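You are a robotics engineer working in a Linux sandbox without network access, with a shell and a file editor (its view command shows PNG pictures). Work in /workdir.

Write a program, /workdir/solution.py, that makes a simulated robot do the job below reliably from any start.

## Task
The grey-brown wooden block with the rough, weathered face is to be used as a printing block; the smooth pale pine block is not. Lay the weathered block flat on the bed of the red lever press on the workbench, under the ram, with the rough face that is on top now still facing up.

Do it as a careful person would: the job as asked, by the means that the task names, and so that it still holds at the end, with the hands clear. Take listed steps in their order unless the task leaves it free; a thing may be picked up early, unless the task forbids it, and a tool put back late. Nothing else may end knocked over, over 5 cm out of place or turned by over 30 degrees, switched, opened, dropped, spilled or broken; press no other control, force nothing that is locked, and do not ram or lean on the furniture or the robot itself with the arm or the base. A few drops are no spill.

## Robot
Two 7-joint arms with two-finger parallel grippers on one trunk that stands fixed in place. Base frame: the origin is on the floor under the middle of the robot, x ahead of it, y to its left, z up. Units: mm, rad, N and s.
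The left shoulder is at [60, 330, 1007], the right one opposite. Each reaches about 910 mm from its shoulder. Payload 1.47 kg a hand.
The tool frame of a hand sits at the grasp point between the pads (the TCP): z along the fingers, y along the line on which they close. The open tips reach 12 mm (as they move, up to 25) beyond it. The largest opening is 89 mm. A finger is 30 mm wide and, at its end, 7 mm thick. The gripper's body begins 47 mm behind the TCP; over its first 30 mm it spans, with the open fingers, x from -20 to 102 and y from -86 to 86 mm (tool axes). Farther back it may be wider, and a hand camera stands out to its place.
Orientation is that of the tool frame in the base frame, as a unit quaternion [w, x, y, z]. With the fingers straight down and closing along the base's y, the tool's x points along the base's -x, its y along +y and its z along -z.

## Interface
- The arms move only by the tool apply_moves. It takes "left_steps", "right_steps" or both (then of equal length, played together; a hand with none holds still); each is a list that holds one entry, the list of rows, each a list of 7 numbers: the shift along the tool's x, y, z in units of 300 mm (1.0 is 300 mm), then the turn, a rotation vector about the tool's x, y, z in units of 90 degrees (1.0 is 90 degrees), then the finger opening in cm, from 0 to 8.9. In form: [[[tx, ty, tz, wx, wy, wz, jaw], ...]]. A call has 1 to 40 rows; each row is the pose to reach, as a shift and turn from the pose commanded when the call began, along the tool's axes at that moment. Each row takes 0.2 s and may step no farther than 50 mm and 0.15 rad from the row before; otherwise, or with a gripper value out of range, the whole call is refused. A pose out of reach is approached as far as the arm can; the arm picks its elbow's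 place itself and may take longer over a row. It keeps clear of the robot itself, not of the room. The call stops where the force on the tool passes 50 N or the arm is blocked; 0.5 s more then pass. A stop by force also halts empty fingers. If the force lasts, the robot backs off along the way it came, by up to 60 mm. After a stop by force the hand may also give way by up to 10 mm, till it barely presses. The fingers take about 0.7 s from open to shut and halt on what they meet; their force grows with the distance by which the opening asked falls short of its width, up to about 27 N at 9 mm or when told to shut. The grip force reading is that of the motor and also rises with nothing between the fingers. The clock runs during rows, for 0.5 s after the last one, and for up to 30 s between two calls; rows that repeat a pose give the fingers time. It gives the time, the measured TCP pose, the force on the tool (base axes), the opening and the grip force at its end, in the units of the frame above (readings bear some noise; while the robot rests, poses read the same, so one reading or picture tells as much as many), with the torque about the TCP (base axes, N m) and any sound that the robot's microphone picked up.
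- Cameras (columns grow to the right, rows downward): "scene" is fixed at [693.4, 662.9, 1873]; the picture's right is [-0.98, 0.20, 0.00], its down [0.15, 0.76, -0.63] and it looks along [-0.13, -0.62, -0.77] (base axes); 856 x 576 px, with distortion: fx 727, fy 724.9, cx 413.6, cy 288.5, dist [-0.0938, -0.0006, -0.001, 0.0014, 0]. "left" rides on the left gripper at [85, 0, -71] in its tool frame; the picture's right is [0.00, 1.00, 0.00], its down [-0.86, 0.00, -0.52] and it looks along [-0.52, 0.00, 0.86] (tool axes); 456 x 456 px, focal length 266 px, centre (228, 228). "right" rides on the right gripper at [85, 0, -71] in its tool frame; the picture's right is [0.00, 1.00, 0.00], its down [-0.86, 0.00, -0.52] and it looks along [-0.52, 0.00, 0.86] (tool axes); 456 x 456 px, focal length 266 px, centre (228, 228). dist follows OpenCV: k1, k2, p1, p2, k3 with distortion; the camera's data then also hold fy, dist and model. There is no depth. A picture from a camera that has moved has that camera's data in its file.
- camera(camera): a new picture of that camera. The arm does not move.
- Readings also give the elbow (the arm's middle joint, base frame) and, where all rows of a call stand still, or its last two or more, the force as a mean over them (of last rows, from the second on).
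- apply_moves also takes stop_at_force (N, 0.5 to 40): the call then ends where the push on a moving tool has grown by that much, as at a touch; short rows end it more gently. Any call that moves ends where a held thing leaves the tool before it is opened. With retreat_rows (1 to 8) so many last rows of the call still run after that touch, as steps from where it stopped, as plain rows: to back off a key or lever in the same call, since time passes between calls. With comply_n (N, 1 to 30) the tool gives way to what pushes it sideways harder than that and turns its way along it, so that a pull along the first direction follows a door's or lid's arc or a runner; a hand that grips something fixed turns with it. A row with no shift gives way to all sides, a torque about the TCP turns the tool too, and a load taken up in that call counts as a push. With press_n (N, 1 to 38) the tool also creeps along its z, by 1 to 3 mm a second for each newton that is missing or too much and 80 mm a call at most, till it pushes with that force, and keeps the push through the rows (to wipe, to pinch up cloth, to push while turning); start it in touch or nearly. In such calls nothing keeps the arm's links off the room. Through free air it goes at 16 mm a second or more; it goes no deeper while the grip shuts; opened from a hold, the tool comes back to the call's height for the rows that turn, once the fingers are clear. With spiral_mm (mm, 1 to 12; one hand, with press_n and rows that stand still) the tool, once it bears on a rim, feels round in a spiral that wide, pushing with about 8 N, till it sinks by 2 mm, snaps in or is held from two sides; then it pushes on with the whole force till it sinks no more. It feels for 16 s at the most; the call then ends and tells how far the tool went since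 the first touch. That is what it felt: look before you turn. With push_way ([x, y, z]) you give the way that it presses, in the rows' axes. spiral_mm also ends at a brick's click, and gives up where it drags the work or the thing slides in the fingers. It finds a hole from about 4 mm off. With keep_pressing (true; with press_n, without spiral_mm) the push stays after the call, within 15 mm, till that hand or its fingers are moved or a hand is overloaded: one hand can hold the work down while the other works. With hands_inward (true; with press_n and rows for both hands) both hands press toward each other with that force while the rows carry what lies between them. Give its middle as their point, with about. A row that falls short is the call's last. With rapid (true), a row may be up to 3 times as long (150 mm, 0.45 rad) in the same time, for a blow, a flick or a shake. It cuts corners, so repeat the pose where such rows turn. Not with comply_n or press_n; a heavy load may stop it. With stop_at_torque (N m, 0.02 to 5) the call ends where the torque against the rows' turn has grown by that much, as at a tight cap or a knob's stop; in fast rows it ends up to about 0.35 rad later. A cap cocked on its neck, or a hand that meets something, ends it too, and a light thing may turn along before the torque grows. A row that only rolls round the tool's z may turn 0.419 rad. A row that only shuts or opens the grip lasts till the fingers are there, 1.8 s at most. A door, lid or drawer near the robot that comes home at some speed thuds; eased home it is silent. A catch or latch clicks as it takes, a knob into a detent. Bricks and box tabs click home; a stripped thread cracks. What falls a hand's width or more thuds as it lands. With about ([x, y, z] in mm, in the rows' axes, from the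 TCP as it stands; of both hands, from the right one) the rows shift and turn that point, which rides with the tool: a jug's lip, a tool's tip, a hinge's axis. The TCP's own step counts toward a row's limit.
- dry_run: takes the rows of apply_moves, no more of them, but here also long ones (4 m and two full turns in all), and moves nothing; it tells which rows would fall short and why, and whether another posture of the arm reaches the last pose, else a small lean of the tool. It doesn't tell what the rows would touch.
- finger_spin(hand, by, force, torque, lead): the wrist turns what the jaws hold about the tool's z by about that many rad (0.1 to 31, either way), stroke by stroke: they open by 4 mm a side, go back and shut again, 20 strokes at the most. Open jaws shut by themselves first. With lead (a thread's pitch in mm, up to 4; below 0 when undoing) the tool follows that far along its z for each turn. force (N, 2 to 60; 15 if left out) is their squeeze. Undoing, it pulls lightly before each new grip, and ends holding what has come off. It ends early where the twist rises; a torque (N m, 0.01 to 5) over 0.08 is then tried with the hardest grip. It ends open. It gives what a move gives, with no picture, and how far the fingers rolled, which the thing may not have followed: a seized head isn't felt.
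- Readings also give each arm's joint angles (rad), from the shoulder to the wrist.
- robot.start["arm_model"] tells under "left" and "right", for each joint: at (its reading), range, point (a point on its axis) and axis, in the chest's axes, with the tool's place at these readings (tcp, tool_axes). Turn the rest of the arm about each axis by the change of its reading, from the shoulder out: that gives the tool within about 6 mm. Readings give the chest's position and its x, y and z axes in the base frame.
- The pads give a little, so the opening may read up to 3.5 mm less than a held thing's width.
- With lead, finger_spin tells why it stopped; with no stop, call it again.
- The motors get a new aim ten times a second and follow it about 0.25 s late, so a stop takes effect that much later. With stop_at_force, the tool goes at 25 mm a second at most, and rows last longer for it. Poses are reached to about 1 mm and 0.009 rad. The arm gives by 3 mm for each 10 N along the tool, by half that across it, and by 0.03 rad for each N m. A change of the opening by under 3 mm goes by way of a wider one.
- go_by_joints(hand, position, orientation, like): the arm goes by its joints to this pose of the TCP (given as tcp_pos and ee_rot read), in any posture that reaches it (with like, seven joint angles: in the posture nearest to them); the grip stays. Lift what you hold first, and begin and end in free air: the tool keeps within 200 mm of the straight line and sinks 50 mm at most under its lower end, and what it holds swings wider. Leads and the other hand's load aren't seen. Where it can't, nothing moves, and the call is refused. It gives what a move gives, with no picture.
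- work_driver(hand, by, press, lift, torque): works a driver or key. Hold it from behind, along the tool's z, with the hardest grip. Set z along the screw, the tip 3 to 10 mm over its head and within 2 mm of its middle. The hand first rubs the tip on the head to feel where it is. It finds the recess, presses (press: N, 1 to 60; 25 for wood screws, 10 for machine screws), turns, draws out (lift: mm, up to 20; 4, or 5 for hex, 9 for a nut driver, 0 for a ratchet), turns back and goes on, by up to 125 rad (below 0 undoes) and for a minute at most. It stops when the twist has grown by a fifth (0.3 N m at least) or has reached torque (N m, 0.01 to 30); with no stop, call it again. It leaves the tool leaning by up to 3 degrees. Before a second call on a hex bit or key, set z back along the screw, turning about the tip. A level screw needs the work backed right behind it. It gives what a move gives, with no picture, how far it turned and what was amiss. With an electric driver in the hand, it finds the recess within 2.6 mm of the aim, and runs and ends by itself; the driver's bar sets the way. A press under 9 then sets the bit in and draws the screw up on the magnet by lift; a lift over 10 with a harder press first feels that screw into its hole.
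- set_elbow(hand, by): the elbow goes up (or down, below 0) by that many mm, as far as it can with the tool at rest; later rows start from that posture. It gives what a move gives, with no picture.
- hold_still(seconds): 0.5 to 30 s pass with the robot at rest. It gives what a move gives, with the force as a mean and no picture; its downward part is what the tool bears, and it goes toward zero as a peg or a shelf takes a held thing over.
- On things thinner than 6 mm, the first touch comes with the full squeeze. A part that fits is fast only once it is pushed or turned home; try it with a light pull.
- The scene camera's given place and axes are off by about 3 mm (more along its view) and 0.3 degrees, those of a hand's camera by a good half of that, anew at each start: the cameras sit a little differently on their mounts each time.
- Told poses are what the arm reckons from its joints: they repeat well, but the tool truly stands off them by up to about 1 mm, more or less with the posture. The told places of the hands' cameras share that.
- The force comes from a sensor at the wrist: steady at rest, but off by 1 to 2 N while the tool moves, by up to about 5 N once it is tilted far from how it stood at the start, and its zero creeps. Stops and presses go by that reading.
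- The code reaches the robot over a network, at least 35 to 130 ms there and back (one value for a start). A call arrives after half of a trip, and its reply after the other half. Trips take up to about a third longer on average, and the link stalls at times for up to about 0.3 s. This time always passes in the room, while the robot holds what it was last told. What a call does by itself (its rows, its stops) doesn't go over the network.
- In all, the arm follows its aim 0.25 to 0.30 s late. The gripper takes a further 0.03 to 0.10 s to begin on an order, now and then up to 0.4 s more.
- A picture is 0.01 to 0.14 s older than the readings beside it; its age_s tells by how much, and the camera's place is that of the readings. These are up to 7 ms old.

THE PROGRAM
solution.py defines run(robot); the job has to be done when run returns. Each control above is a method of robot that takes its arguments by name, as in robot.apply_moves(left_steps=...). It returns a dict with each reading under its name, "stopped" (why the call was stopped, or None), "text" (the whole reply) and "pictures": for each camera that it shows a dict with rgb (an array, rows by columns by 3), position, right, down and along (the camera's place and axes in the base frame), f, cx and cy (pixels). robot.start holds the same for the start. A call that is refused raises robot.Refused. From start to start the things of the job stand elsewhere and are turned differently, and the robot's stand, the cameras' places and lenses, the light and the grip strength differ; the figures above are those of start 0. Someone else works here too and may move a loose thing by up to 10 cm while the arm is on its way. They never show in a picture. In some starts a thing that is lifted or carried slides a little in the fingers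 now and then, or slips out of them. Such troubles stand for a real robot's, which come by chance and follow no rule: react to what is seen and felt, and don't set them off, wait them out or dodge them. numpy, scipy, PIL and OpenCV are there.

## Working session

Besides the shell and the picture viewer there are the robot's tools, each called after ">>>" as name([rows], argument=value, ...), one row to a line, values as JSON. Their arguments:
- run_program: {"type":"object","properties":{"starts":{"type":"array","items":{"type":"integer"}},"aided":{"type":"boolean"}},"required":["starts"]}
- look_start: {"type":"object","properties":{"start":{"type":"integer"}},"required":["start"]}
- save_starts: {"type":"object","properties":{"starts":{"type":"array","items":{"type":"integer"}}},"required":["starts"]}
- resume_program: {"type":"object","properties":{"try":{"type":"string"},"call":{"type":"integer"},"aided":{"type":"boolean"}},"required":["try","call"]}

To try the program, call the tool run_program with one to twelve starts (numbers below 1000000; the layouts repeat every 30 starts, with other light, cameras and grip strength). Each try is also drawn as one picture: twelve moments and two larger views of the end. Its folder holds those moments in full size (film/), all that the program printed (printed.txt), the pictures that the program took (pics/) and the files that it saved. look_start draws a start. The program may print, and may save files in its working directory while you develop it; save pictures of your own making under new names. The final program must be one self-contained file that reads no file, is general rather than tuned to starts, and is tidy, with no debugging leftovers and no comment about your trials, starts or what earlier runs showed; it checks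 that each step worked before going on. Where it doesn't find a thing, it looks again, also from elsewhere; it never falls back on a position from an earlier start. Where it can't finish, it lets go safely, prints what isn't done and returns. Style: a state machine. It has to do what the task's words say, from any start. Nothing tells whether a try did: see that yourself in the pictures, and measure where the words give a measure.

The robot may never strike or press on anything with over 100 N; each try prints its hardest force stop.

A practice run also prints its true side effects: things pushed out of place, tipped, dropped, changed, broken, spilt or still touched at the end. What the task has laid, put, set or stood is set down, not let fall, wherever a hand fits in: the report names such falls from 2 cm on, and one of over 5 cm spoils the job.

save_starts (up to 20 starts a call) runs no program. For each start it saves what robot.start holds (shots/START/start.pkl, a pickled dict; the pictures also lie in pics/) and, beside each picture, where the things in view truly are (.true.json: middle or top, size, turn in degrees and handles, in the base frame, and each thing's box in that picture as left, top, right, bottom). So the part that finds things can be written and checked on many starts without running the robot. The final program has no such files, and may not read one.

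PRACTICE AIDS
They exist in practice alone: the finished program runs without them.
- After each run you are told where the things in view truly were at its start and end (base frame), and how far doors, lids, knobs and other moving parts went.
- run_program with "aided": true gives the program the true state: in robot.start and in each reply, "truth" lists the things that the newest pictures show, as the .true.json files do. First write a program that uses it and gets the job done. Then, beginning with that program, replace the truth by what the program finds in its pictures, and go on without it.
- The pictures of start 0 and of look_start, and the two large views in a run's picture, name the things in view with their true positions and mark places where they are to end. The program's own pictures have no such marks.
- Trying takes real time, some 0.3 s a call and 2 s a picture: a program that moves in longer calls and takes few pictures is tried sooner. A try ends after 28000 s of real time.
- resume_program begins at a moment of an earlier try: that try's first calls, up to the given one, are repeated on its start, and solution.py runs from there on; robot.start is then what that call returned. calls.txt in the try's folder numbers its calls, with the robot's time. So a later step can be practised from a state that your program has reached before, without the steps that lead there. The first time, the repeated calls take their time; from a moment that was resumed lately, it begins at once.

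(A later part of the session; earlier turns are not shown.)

View /workdir/pics/ov0.png

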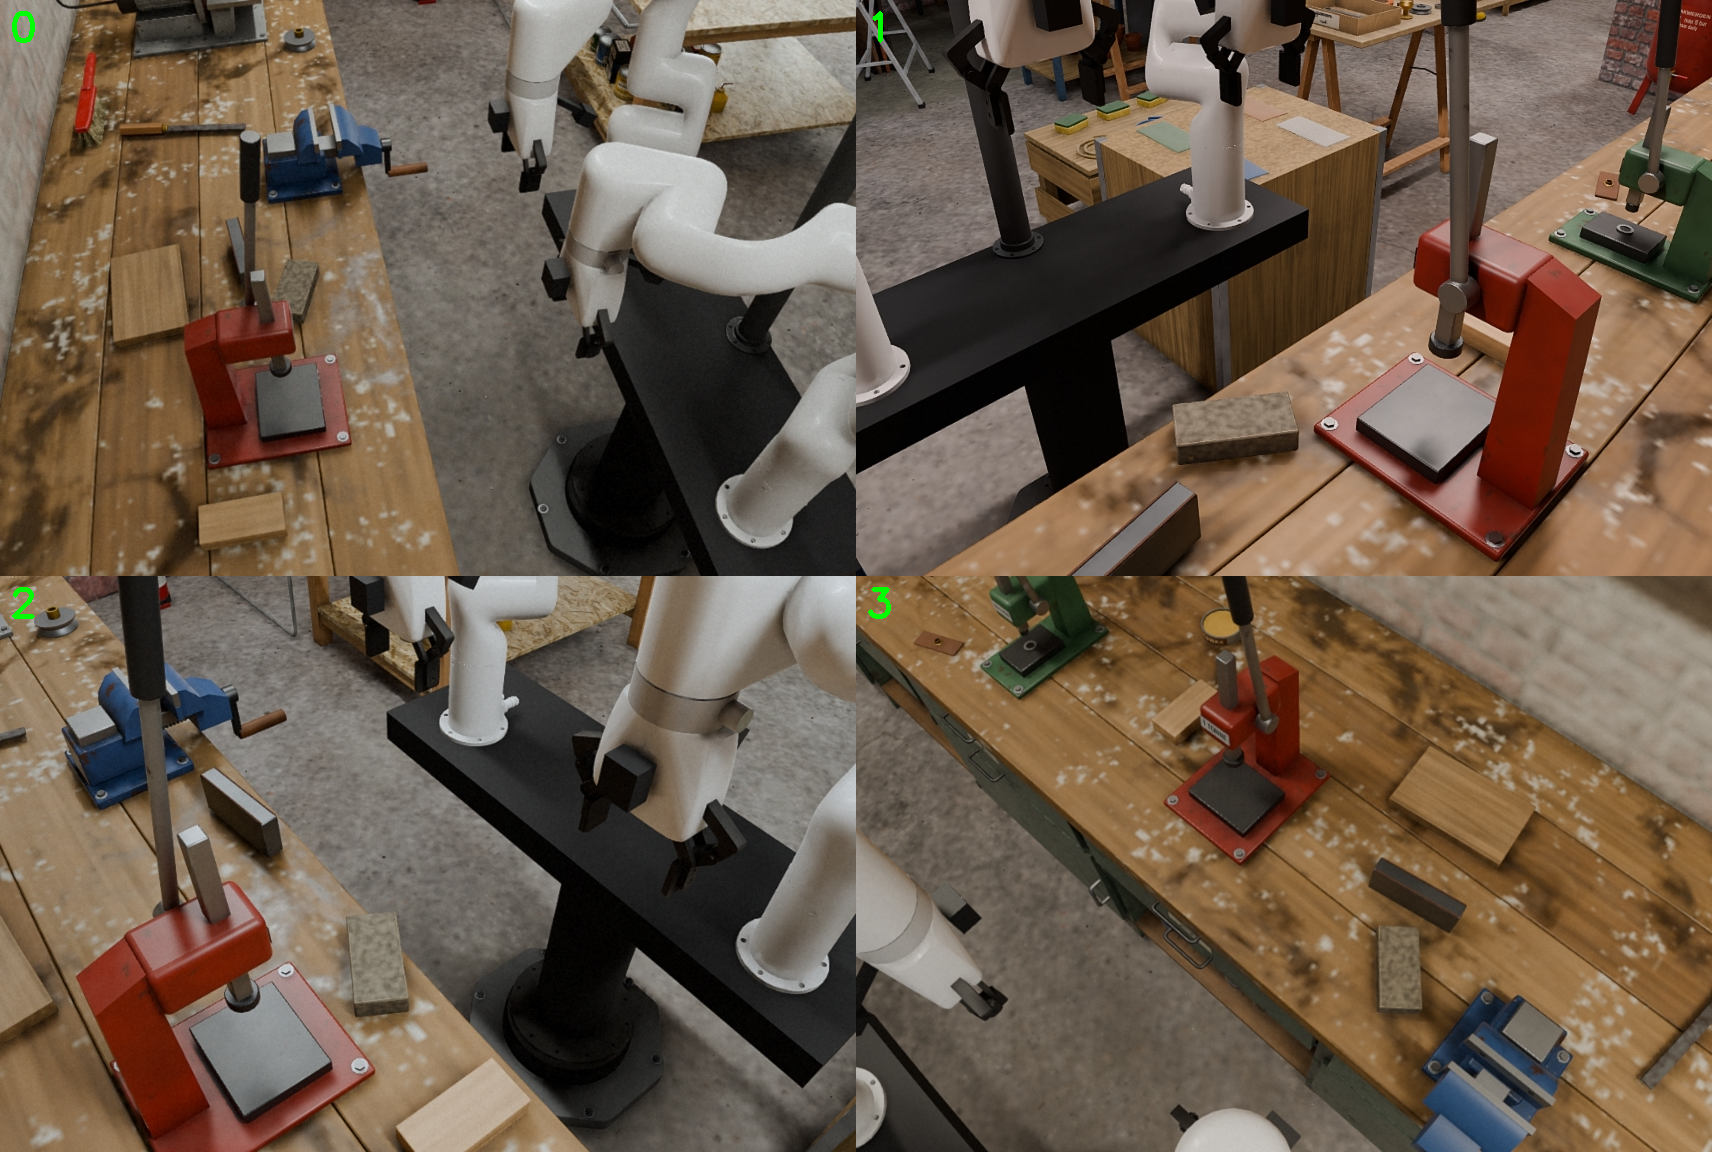

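View /workdir/pics/ov1.png

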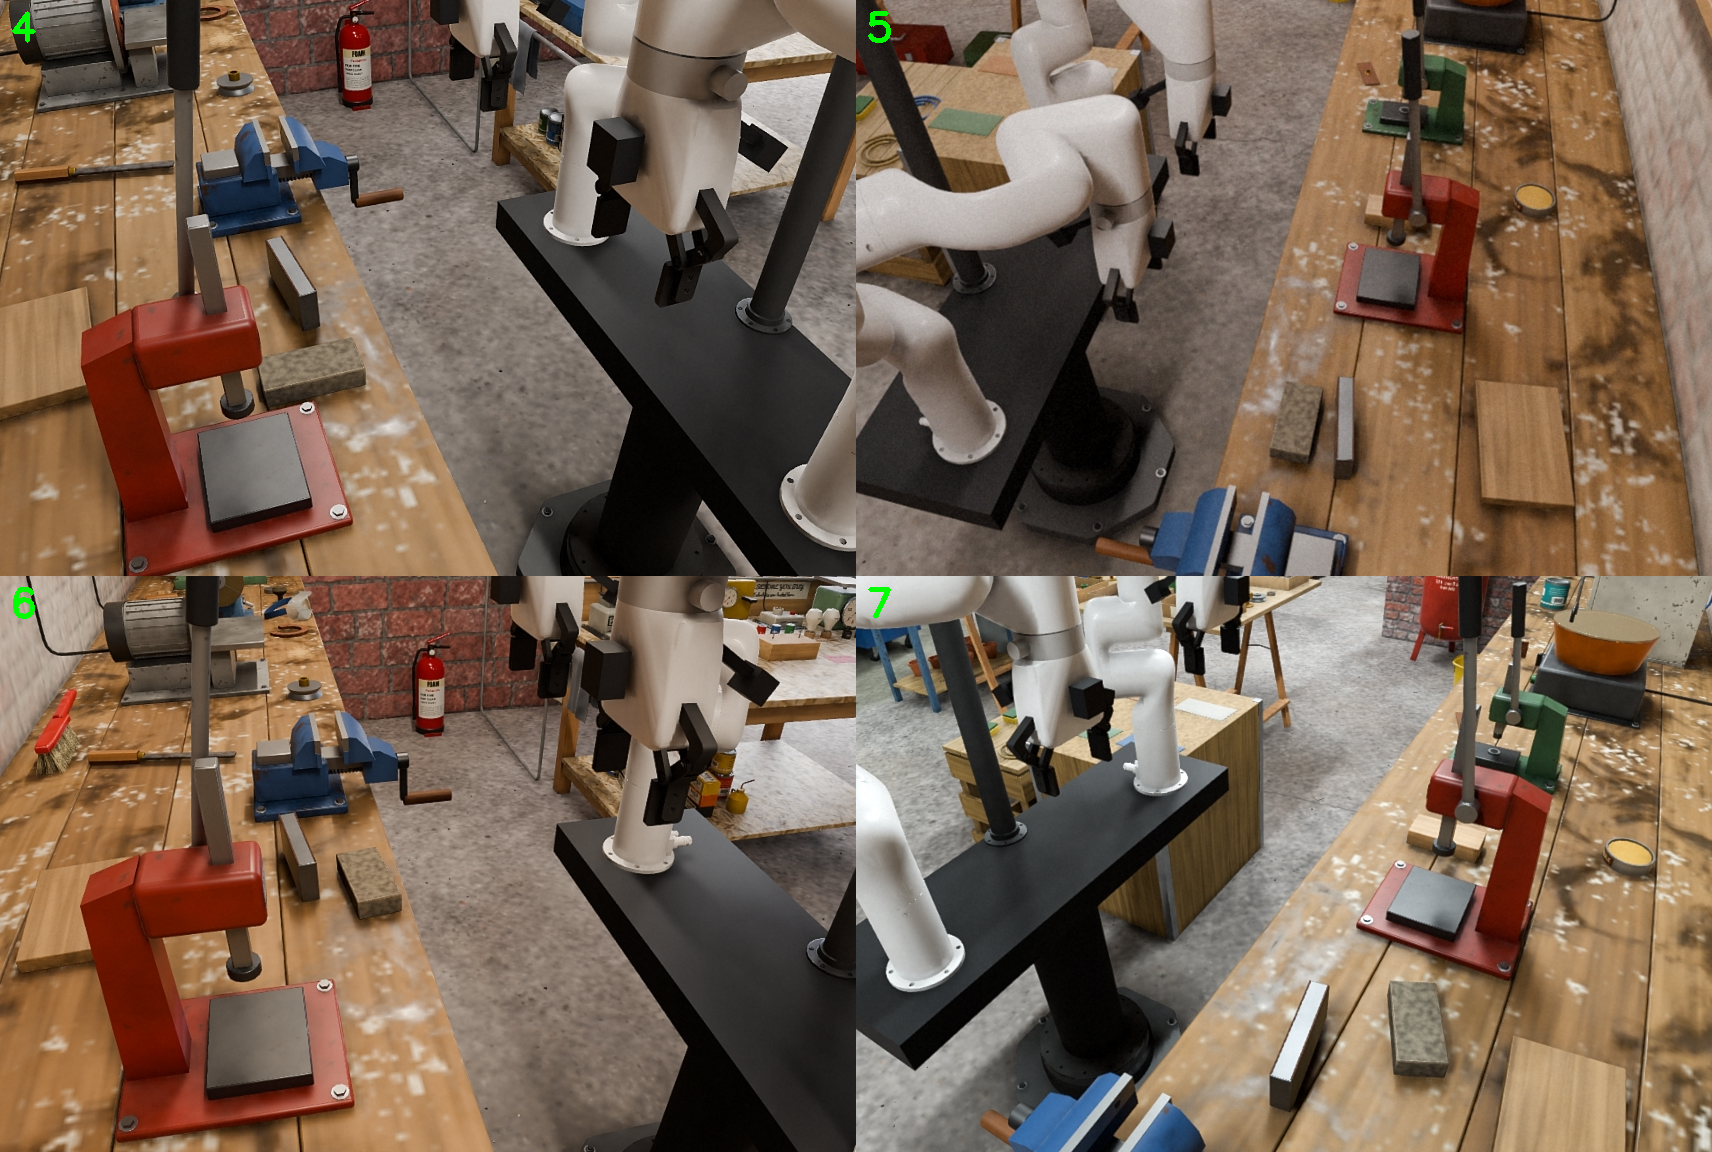

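View /workdir/pics/ov2.png

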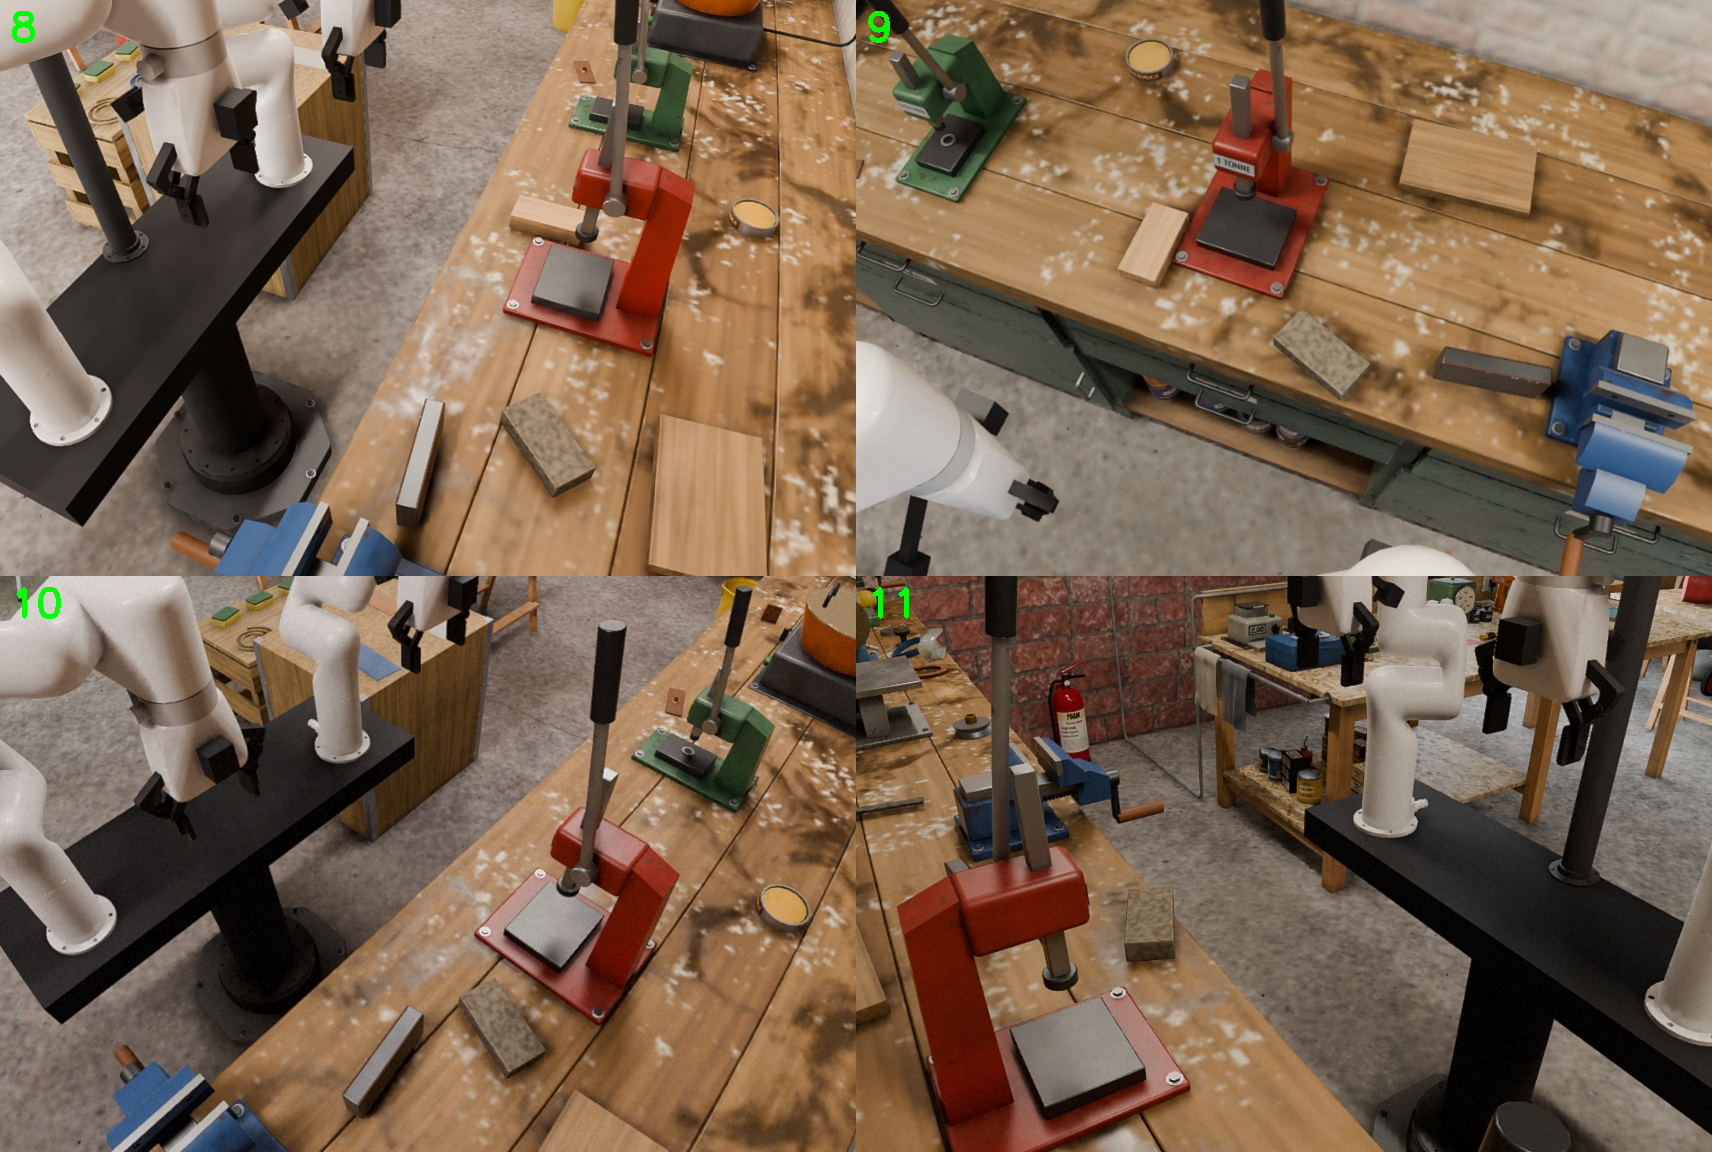

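View /workdir/pics/ov3.png

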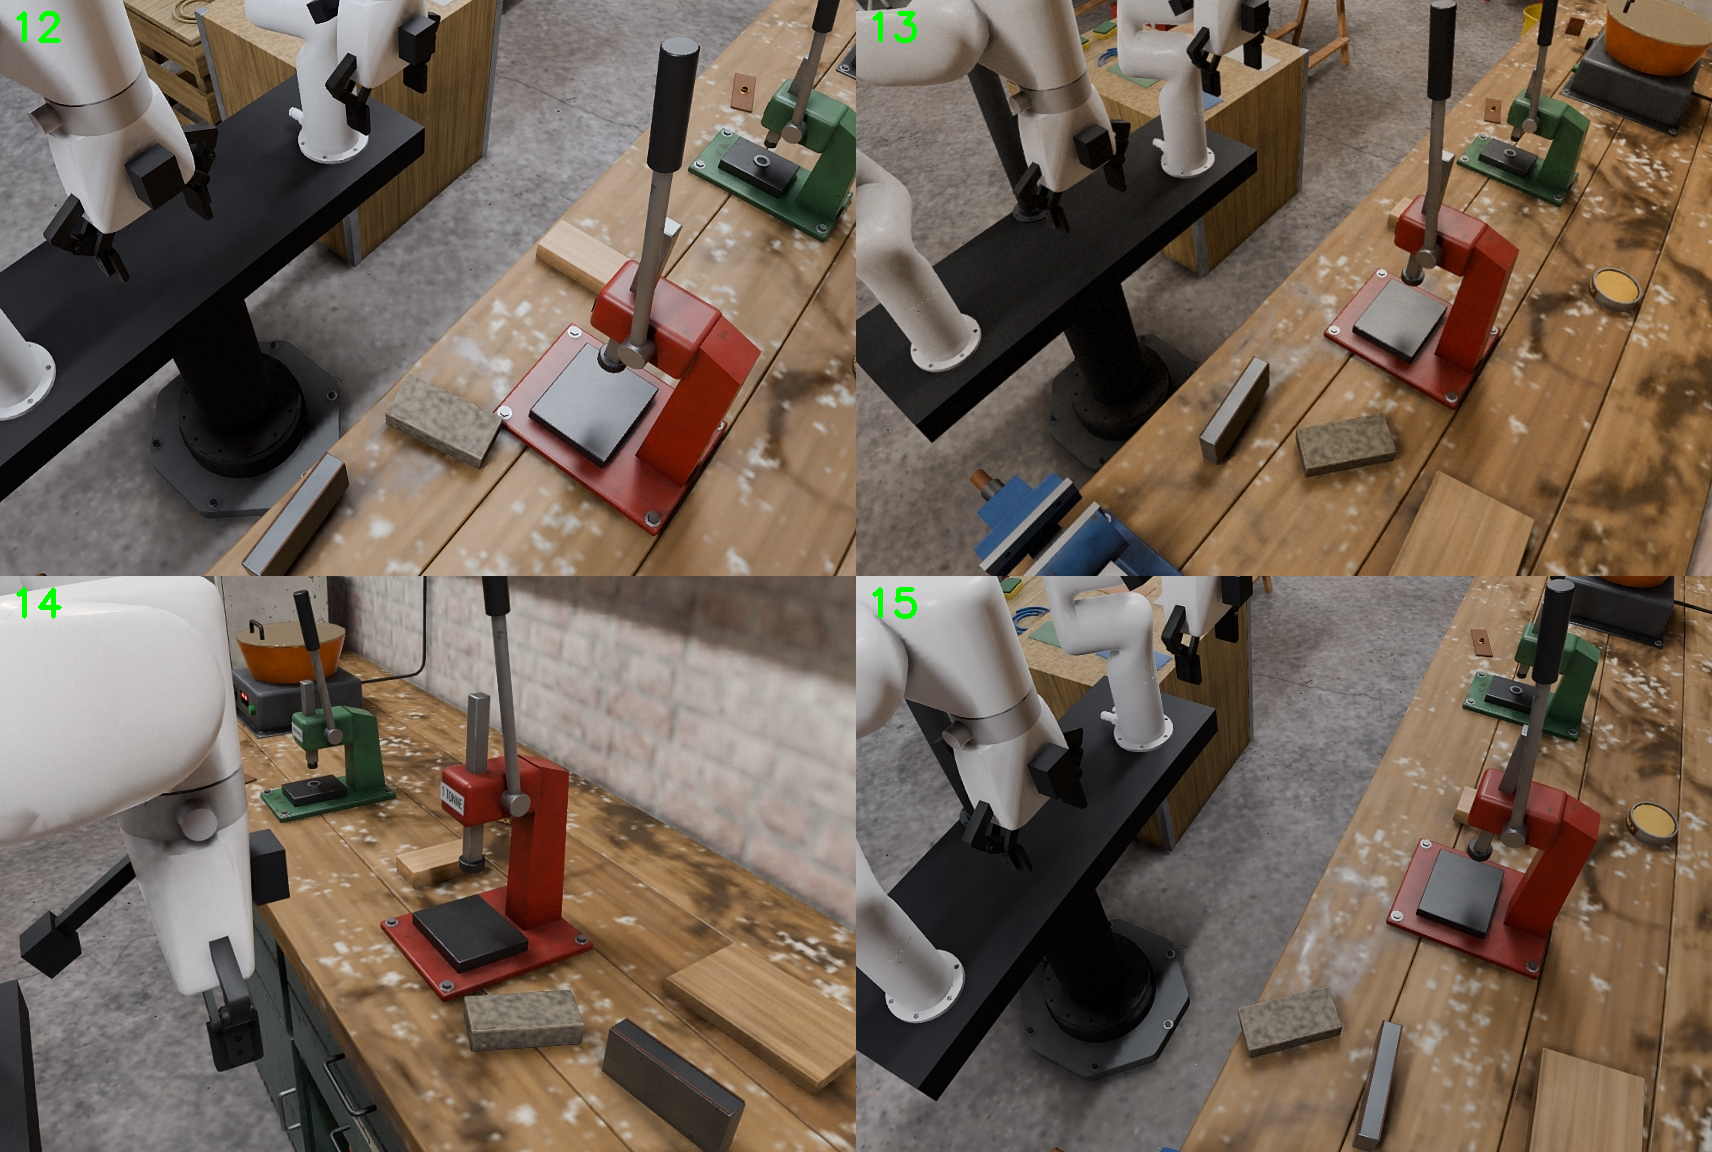

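View /workdir/pics/ov4.png

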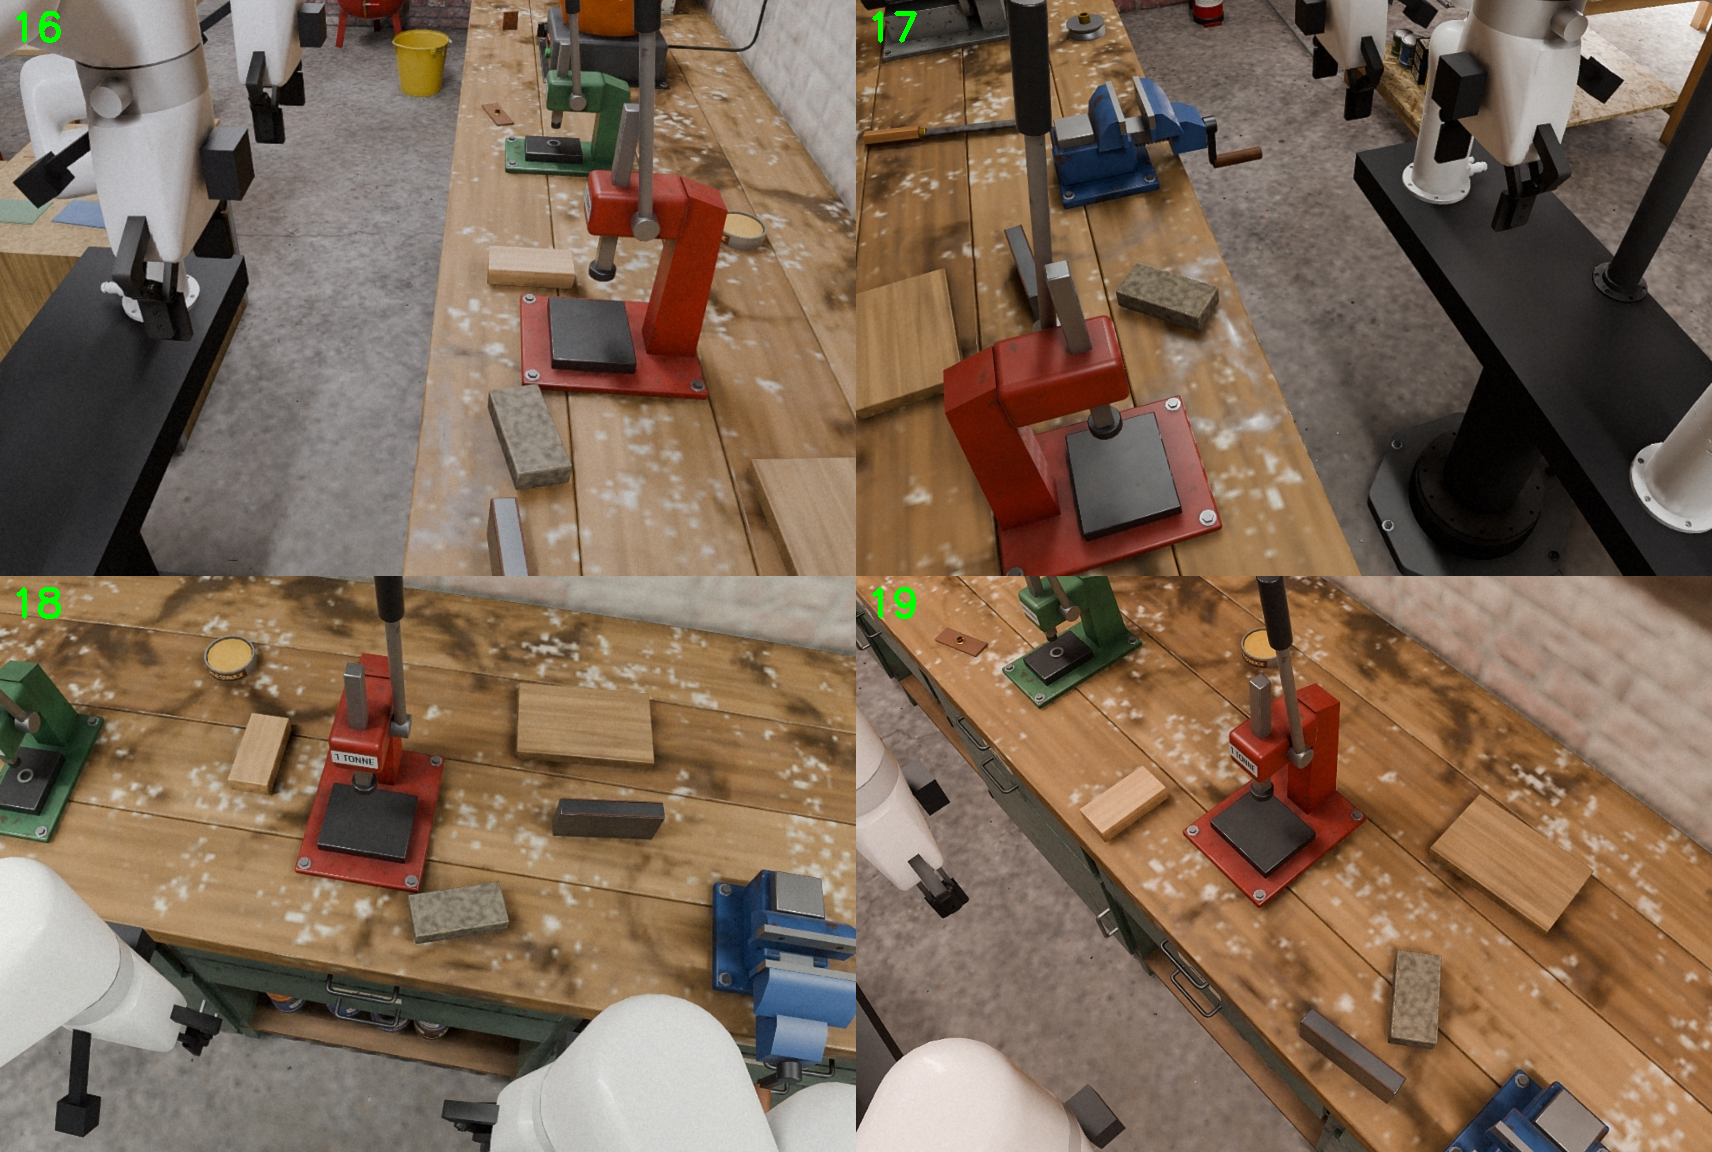

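```bash
cd /workdir; cat > dev.py <<'E'
import pickle,json,numpy as np,cv2
from scipy.spatial.transform import Rotation as Rot
def load(s):
    d=pickle.load(open(f'shots/{s}/start.pkl','rb'));T={}
    for c in ['scene','left','right']:
        for x in json.load(open(f'shots/{s}/pics/000_{c}.true.json'))['things']: T[x['name']]=x
    return d,T
def proj(c,P):
    P=np.asarray(P,float)-np.asarray(c['position'])
    z=P@np.asarray(c['along']);x=P@np.asarray(c['right'])/z;y=P@np.asarray(c['down'])/z
    if c.get('dist') is not None:
        k1,k2,p1,p2,k3=c['dist'];r=x*x+y*y;g=1+k1*r+k2*r*r+k3*r**3
        x,y=x*g+2*p1*x*y+p2*(r+2*x*x),y*g+p1*(r+2*y*y)+2*p2*x*y
    return np.stack([c['cx']+c['f']*x,c['cy']+c.get('fy',c['f'])*y],-1)
def q2R(q): return Rot.from_quat([q[1],q[2],q[3],q[0]]).as_matrix()
def boxedges(lo,hi):
    C=np.array([[x,y,z] for x in(lo[0],hi[0]) for y in(lo[1],hi[1]) for z in(lo[2],hi[2])],float)
    return np.array([(C[i],C[j]) for i in range(8) for j in range(i+1,8) if bin(i^j).count('1')==1])
def crop(c,pts,edges=None,size=850,pad=10):
    uv=proj(c,pts);lo=uv.min(0)-pad;hi=uv.max(0)+pad;m=(lo+hi)/2;w=(hi-lo).max();k=size/w;o=m-w/2
    im=cv2.warpAffine(np.ascontiguousarray(c['rgb'][:,:,::-1]),np.array([[k,0,(0.5-o[0])*k-.5],[0,k,(0.5-o[1])*k-.5]]),(size,size),flags=cv2.INTER_CUBIC)
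    im=(255*(im/255.)**0.7).astype(np.uint8)
    if edges is not None:
        for e in edges:
            a,b=((proj(c,e)-o)*k-.5)*16
            cv2.line(im,tuple(a.astype(int)),tuple(b.astype(int)),(0,255,0),1,cv2.LINE_AA,4)
    return im
def tile(ims,n,name):
    ims=list(ims)
    while len(ims)%n: ims.append(ims[0]*0)
    cv2.imwrite(name,np.vstack([np.hstack(ims[i:i+n]) for i in range(0,len(ims),n)]))
E
cat > m1.py <<'E'
from dev import *
B=[((-48,-58,-16),(48,58,0)),((-75,-80,-30),(130,80,-16)),((68,-28,-16),(122,28,200)),((-32,-30,148),(70,30,218)),((-16,-16,85),(16,16,95)),((-10,-10,95),(10,10,295)),((10,-55,167),(42,-30,199))]
E=np.vstack([boxedges(*b) for b in B]+[np.array([[(26,-42,183),(-17,-42,434)]])])
ims=[]
for s in [1,4,6,14,16,12]:
    d,T=load(s);o=np.array(T['arbor press bed']['top']);c=d['pictures']['scene']
    print(s,c.get('model'),c.get('dist'))
    ims.append(crop(c,E[:-1].reshape(-1,3)+o,E+o,size=640))
tile(ims,3,'pics/m1.png')
for s in range(20):
    d,T=load(s)
    print(s,[(c.get('model'),c.get('dist'),c['f'],c['cx'],c['cy'],c['rgb'].shape) for c in d['pictures'].values()])
E
python3 m1.py
```

```text
1 radial [-0.0938 -0.0006 -0.001   0.0014  0.    ]
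4 radial [-0.0938 -0.0006 -0.001   0.0014  0.    ]
6 radial [-0.0938 -0.0006 -0.001   0.0014  0.    ]
14 radial [-0.0938 -0.0006 -0.001   0.0014  0.    ]
16 radial [-0.0938 -0.0006 -0.001   0.0014  0.    ]
12 radial [-0.0938 -0.0006 -0.001   0.0014  0.    ]
0 [('radial', array([-0.0938, -0.0006, -0.001 ,  0.0014,  0.    ]), 727.0, 413.6, 288.5, (576, 856, 3)), (None, None, 266.4, 228.0, 228.0, (456, 456, 3)), (None, None, 266.4, 228.0, 228.0, (456, 456, 3))]
1 [('radial', array([-0.0938, -0.0006, -0.001 ,  0.0014,  0.    ]), 727.0, 413.6, 288.5, (576, 856, 3)), (None, None, 266.4, 228.0, 228.0, (456, 456, 3)), (None, None, 266.4, 228.0, 228.0, (456, 456, 3))]
2 [('radial', array([-0.0938, -0.0006, -0.001 ,  0.0014,  0.    ]), 727.0, 413.6, 288.5, (576, 856, 3)), (None, None, 266.4, 228.0, 228.0, (456, 456, 3)), (None, None, 266.4, 228.0, 228.0, (456, 456, 3))]
3 [('radial', array([-0.0938, -0.0006, -0.001 ,  0.0014,  0.    ]), 663.7, 413.6, 288.5, (576, 856, 3)), (None, None, 266.4, 228.0, 228.0, (456, 456, 3)), (None, None, 266.4, 228.0, 228.0, (456, 456, 3))]
4 [('radial', array([-0.0938, -0.0006, -0.001 ,  0.0014,  0.    ]), 727.0, 413.6, 288.5, (576, 856, 3)), (None, None, 266.4, 228.0, 228.0, (456, 456, 3)), (None, None, 266.4, 228.0, 228.0, (456, 456, 3))]
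5 [('radial', array([-0.0938, -0.0006, -0.001 ,  0.0014,  0.    ]), 727.0, 413.6, 288.5, (576, 856, 3)), (None, None, 266.4, 228.0, 228.0, (456, 456, 3)), (None, None, 266.4, 228.0, 228.0, (456, 456, 3))]
6 [('radial', array([-0.0938, -0.0006, -0.001 ,  0.0014,  0.    ]), 678.8, 413.6, 288.5, (576, 856, 3)), (None, None, 266.4, 228.0, 228.0, (456, 456, 3)), (None, None, 266.4, 228.0, 228.0, (456, 456, 3))]
7 [('radial', array([-0.0938, -0.0006, -0.001 ,  0.0014,  0.    ]), 625.1, 413.6, 288.5, (576, 856, 3)), (None, None, 266.4, 228.0, 228.0, (456, 456, 3)), (None, None, 266.4, 228.0, 228.0, (456, 456, 3))]
8 [('radial', array([-0.0938, -0.0006, -0.001 ,  0.0014,  0.    ]), 635.5, 413.6, 288.5, (576, 856, 3)), (None, None, 266.4, 228.0, 228.0, (456, 456, 3)), (None, None, 266.4, 228.0, 228.0, (456, 456, 3))]
9 [('radial', array([-0.0938, -0.0006, -0.001 ,  0.0014,  0.    ]), 706.5, 413.6, 288.5, (576, 856, 3)), (None, None, 266.4, 228.0, 228.0, (456, 456, 3)), (None, None, 266.4, 228.0, 228.0, (456, 456, 3))]
10 [('radial', array([-0.0938, -0.0006, -0.001 ,  0.0014,  0.    ]), 581.5, 413.6, 288.5, (576, 856, 3)), (None, None, 266.4, 228.0, 228.0, (456, 456, 3)), (None, None, 266.4, 228.0, 228.0, (456, 456, 3))]
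11 [('radial', array([-0.0938, -0.0006, -0.001 ,  0.0014,  0.    ]), 727.0, 413.6, 288.5, (576, 856, 3)), (None, None, 266.4, 228.0, 228.0, (456, 456, 3)), (None, None, 266.4, 228.0, 228.0, (456, 456, 3))]
12 [('radial', array([-0.0938, -0.0006, -0.001 ,  0.0014,  0.    ]), 727.0, 413.6, 288.5, (576, 856, 3)), (None, None, 266.4, 228.0, 228.0, (456, 456, 3)), (None, None, 266.4, 228.0, 228.0, (456, 456, 3))]
13 [('radial', array([-0.0938, -0.0006, -0.001 ,  0.0014,  0.    ]), 586.2, 413.6, 288.5, (576, 856, 3)), (None, None, 266.4, 228.0, 228.0, (456, 456, 3)), (None, None, 266.4, 228.0, 228.0, (456, 456, 3))]
14 [('radial', array([-0.0938, -0.0006, -0.001 ,  0.0014,  0.    ]), 727.0, 413.6, 288.5, (576, 856, 3)), (None, None, 266.4, 228.0, 228.0, (456, 456, 3)), (None, None, 266.4, 228.0, 228.0, (456, 456, 3))]
15 [('radial', array([-0.0938, -0.0006, -0.001 ,  0.0014,  0.    ]), 620.8, 413.6, 288.5, (576, 856, 3)), (None, None, 266.4, 228.0, 228.0, (456, 456, 3)), (None, None, 266.4, 228.0, 228.0, (456, 456, 3))]
16 [('radial', array([-0.0938, -0.0006, -0.001 ,  0.0014,  0.    ]), 727.0, 413.6, 288.5, (576, 856, 3)), (None, None, 266.4, 228.0, 228.0, (456, 456, 3)), (None, None, 266.4, 228.0, 228.0, (456, 456, 3))]
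17 [('radial', array([-0.0938, -0.0006, -0.001 ,  0.0014,  0.    ]), 693.5, 413.6, 288.5, (576, 856, 3)), (None, None, 266.4, 228.0, 228.0, (456, 456, 3)), (None, None, 266.4, 228.0, 228.0, (456, 456, 3))]
18 [('radial', array([-0.0938, -0.0006, -0.001 ,  0.0014,  0.    ]), 727.0, 413.6, 288.5, (576, 856, 3)), (None, None, 266.4, 228.0, 228.0, (456, 456, 3)), (None, None, 266.4, 228.0, 228.0, (456, 456, 3))]
19 [('radial', array([-0.0938, -0.0006, -0.001 ,  0.0014,  0.    ]), 727.0, 413.6, 288.5, (576, 856, 3)), (None, None, 266.4, 228.0, 228.0, (456, 456, 3)), (None, None, 266.4, 228.0, 228.0, (456, 456, 3))]
```

View /workdir/pics/m1.png

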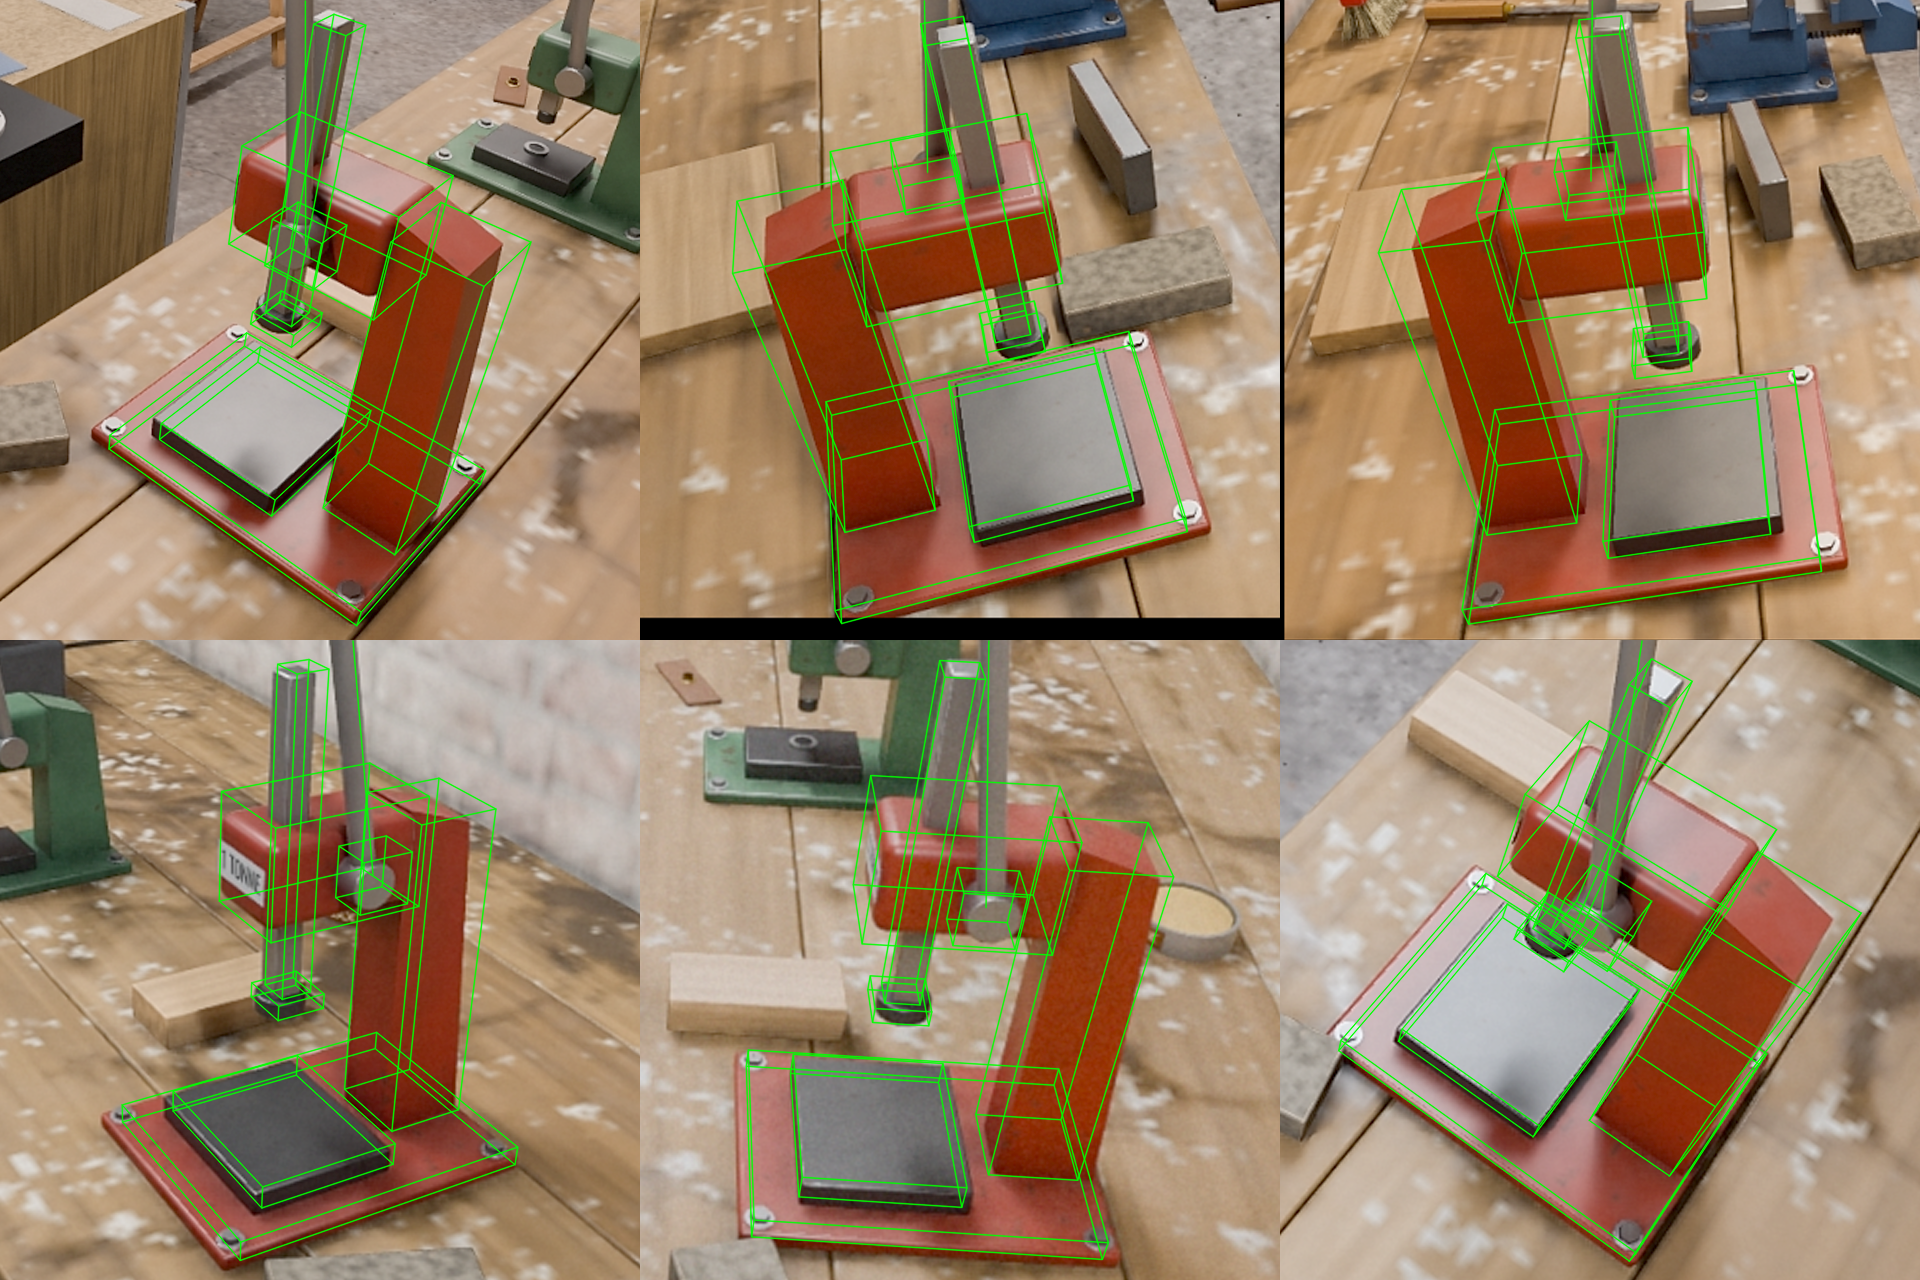

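```bash
cd /workdir; cat > m2.py <<'E'
from dev import *
B=[((-15,44,-30),(15,56,12)),((-15,-56,-30),(15,-44,12)),((-20,-86,-77),(20,86,-47)),((-38,-60,-150),(38,60,-77)),((-70,-20,-150),(-35,20,-105)),((68,-15,-92),(104,15,-56)),((-45,-45,-200),(45,45,-150))]
E=np.vstack([boxedges(*b) for b in B])
ims=[]
for s,h in [(14,'right'),(16,'right'),(4,'left'),(6,'left'),(12,'right'),(2,'left')]:
    d,T=load(s);o=np.array(d[h+'_tcp_pos']);R=q2R(d[h+'_ee_rot']);c=d['pictures']['scene']
    W=E@R.T+o
    ims.append(crop(c,W.reshape(-1,3),W,size=640,pad=25))
tile(ims,3,'pics/m2.png')
E
python3 m2.py
```

```text
(no output)
```

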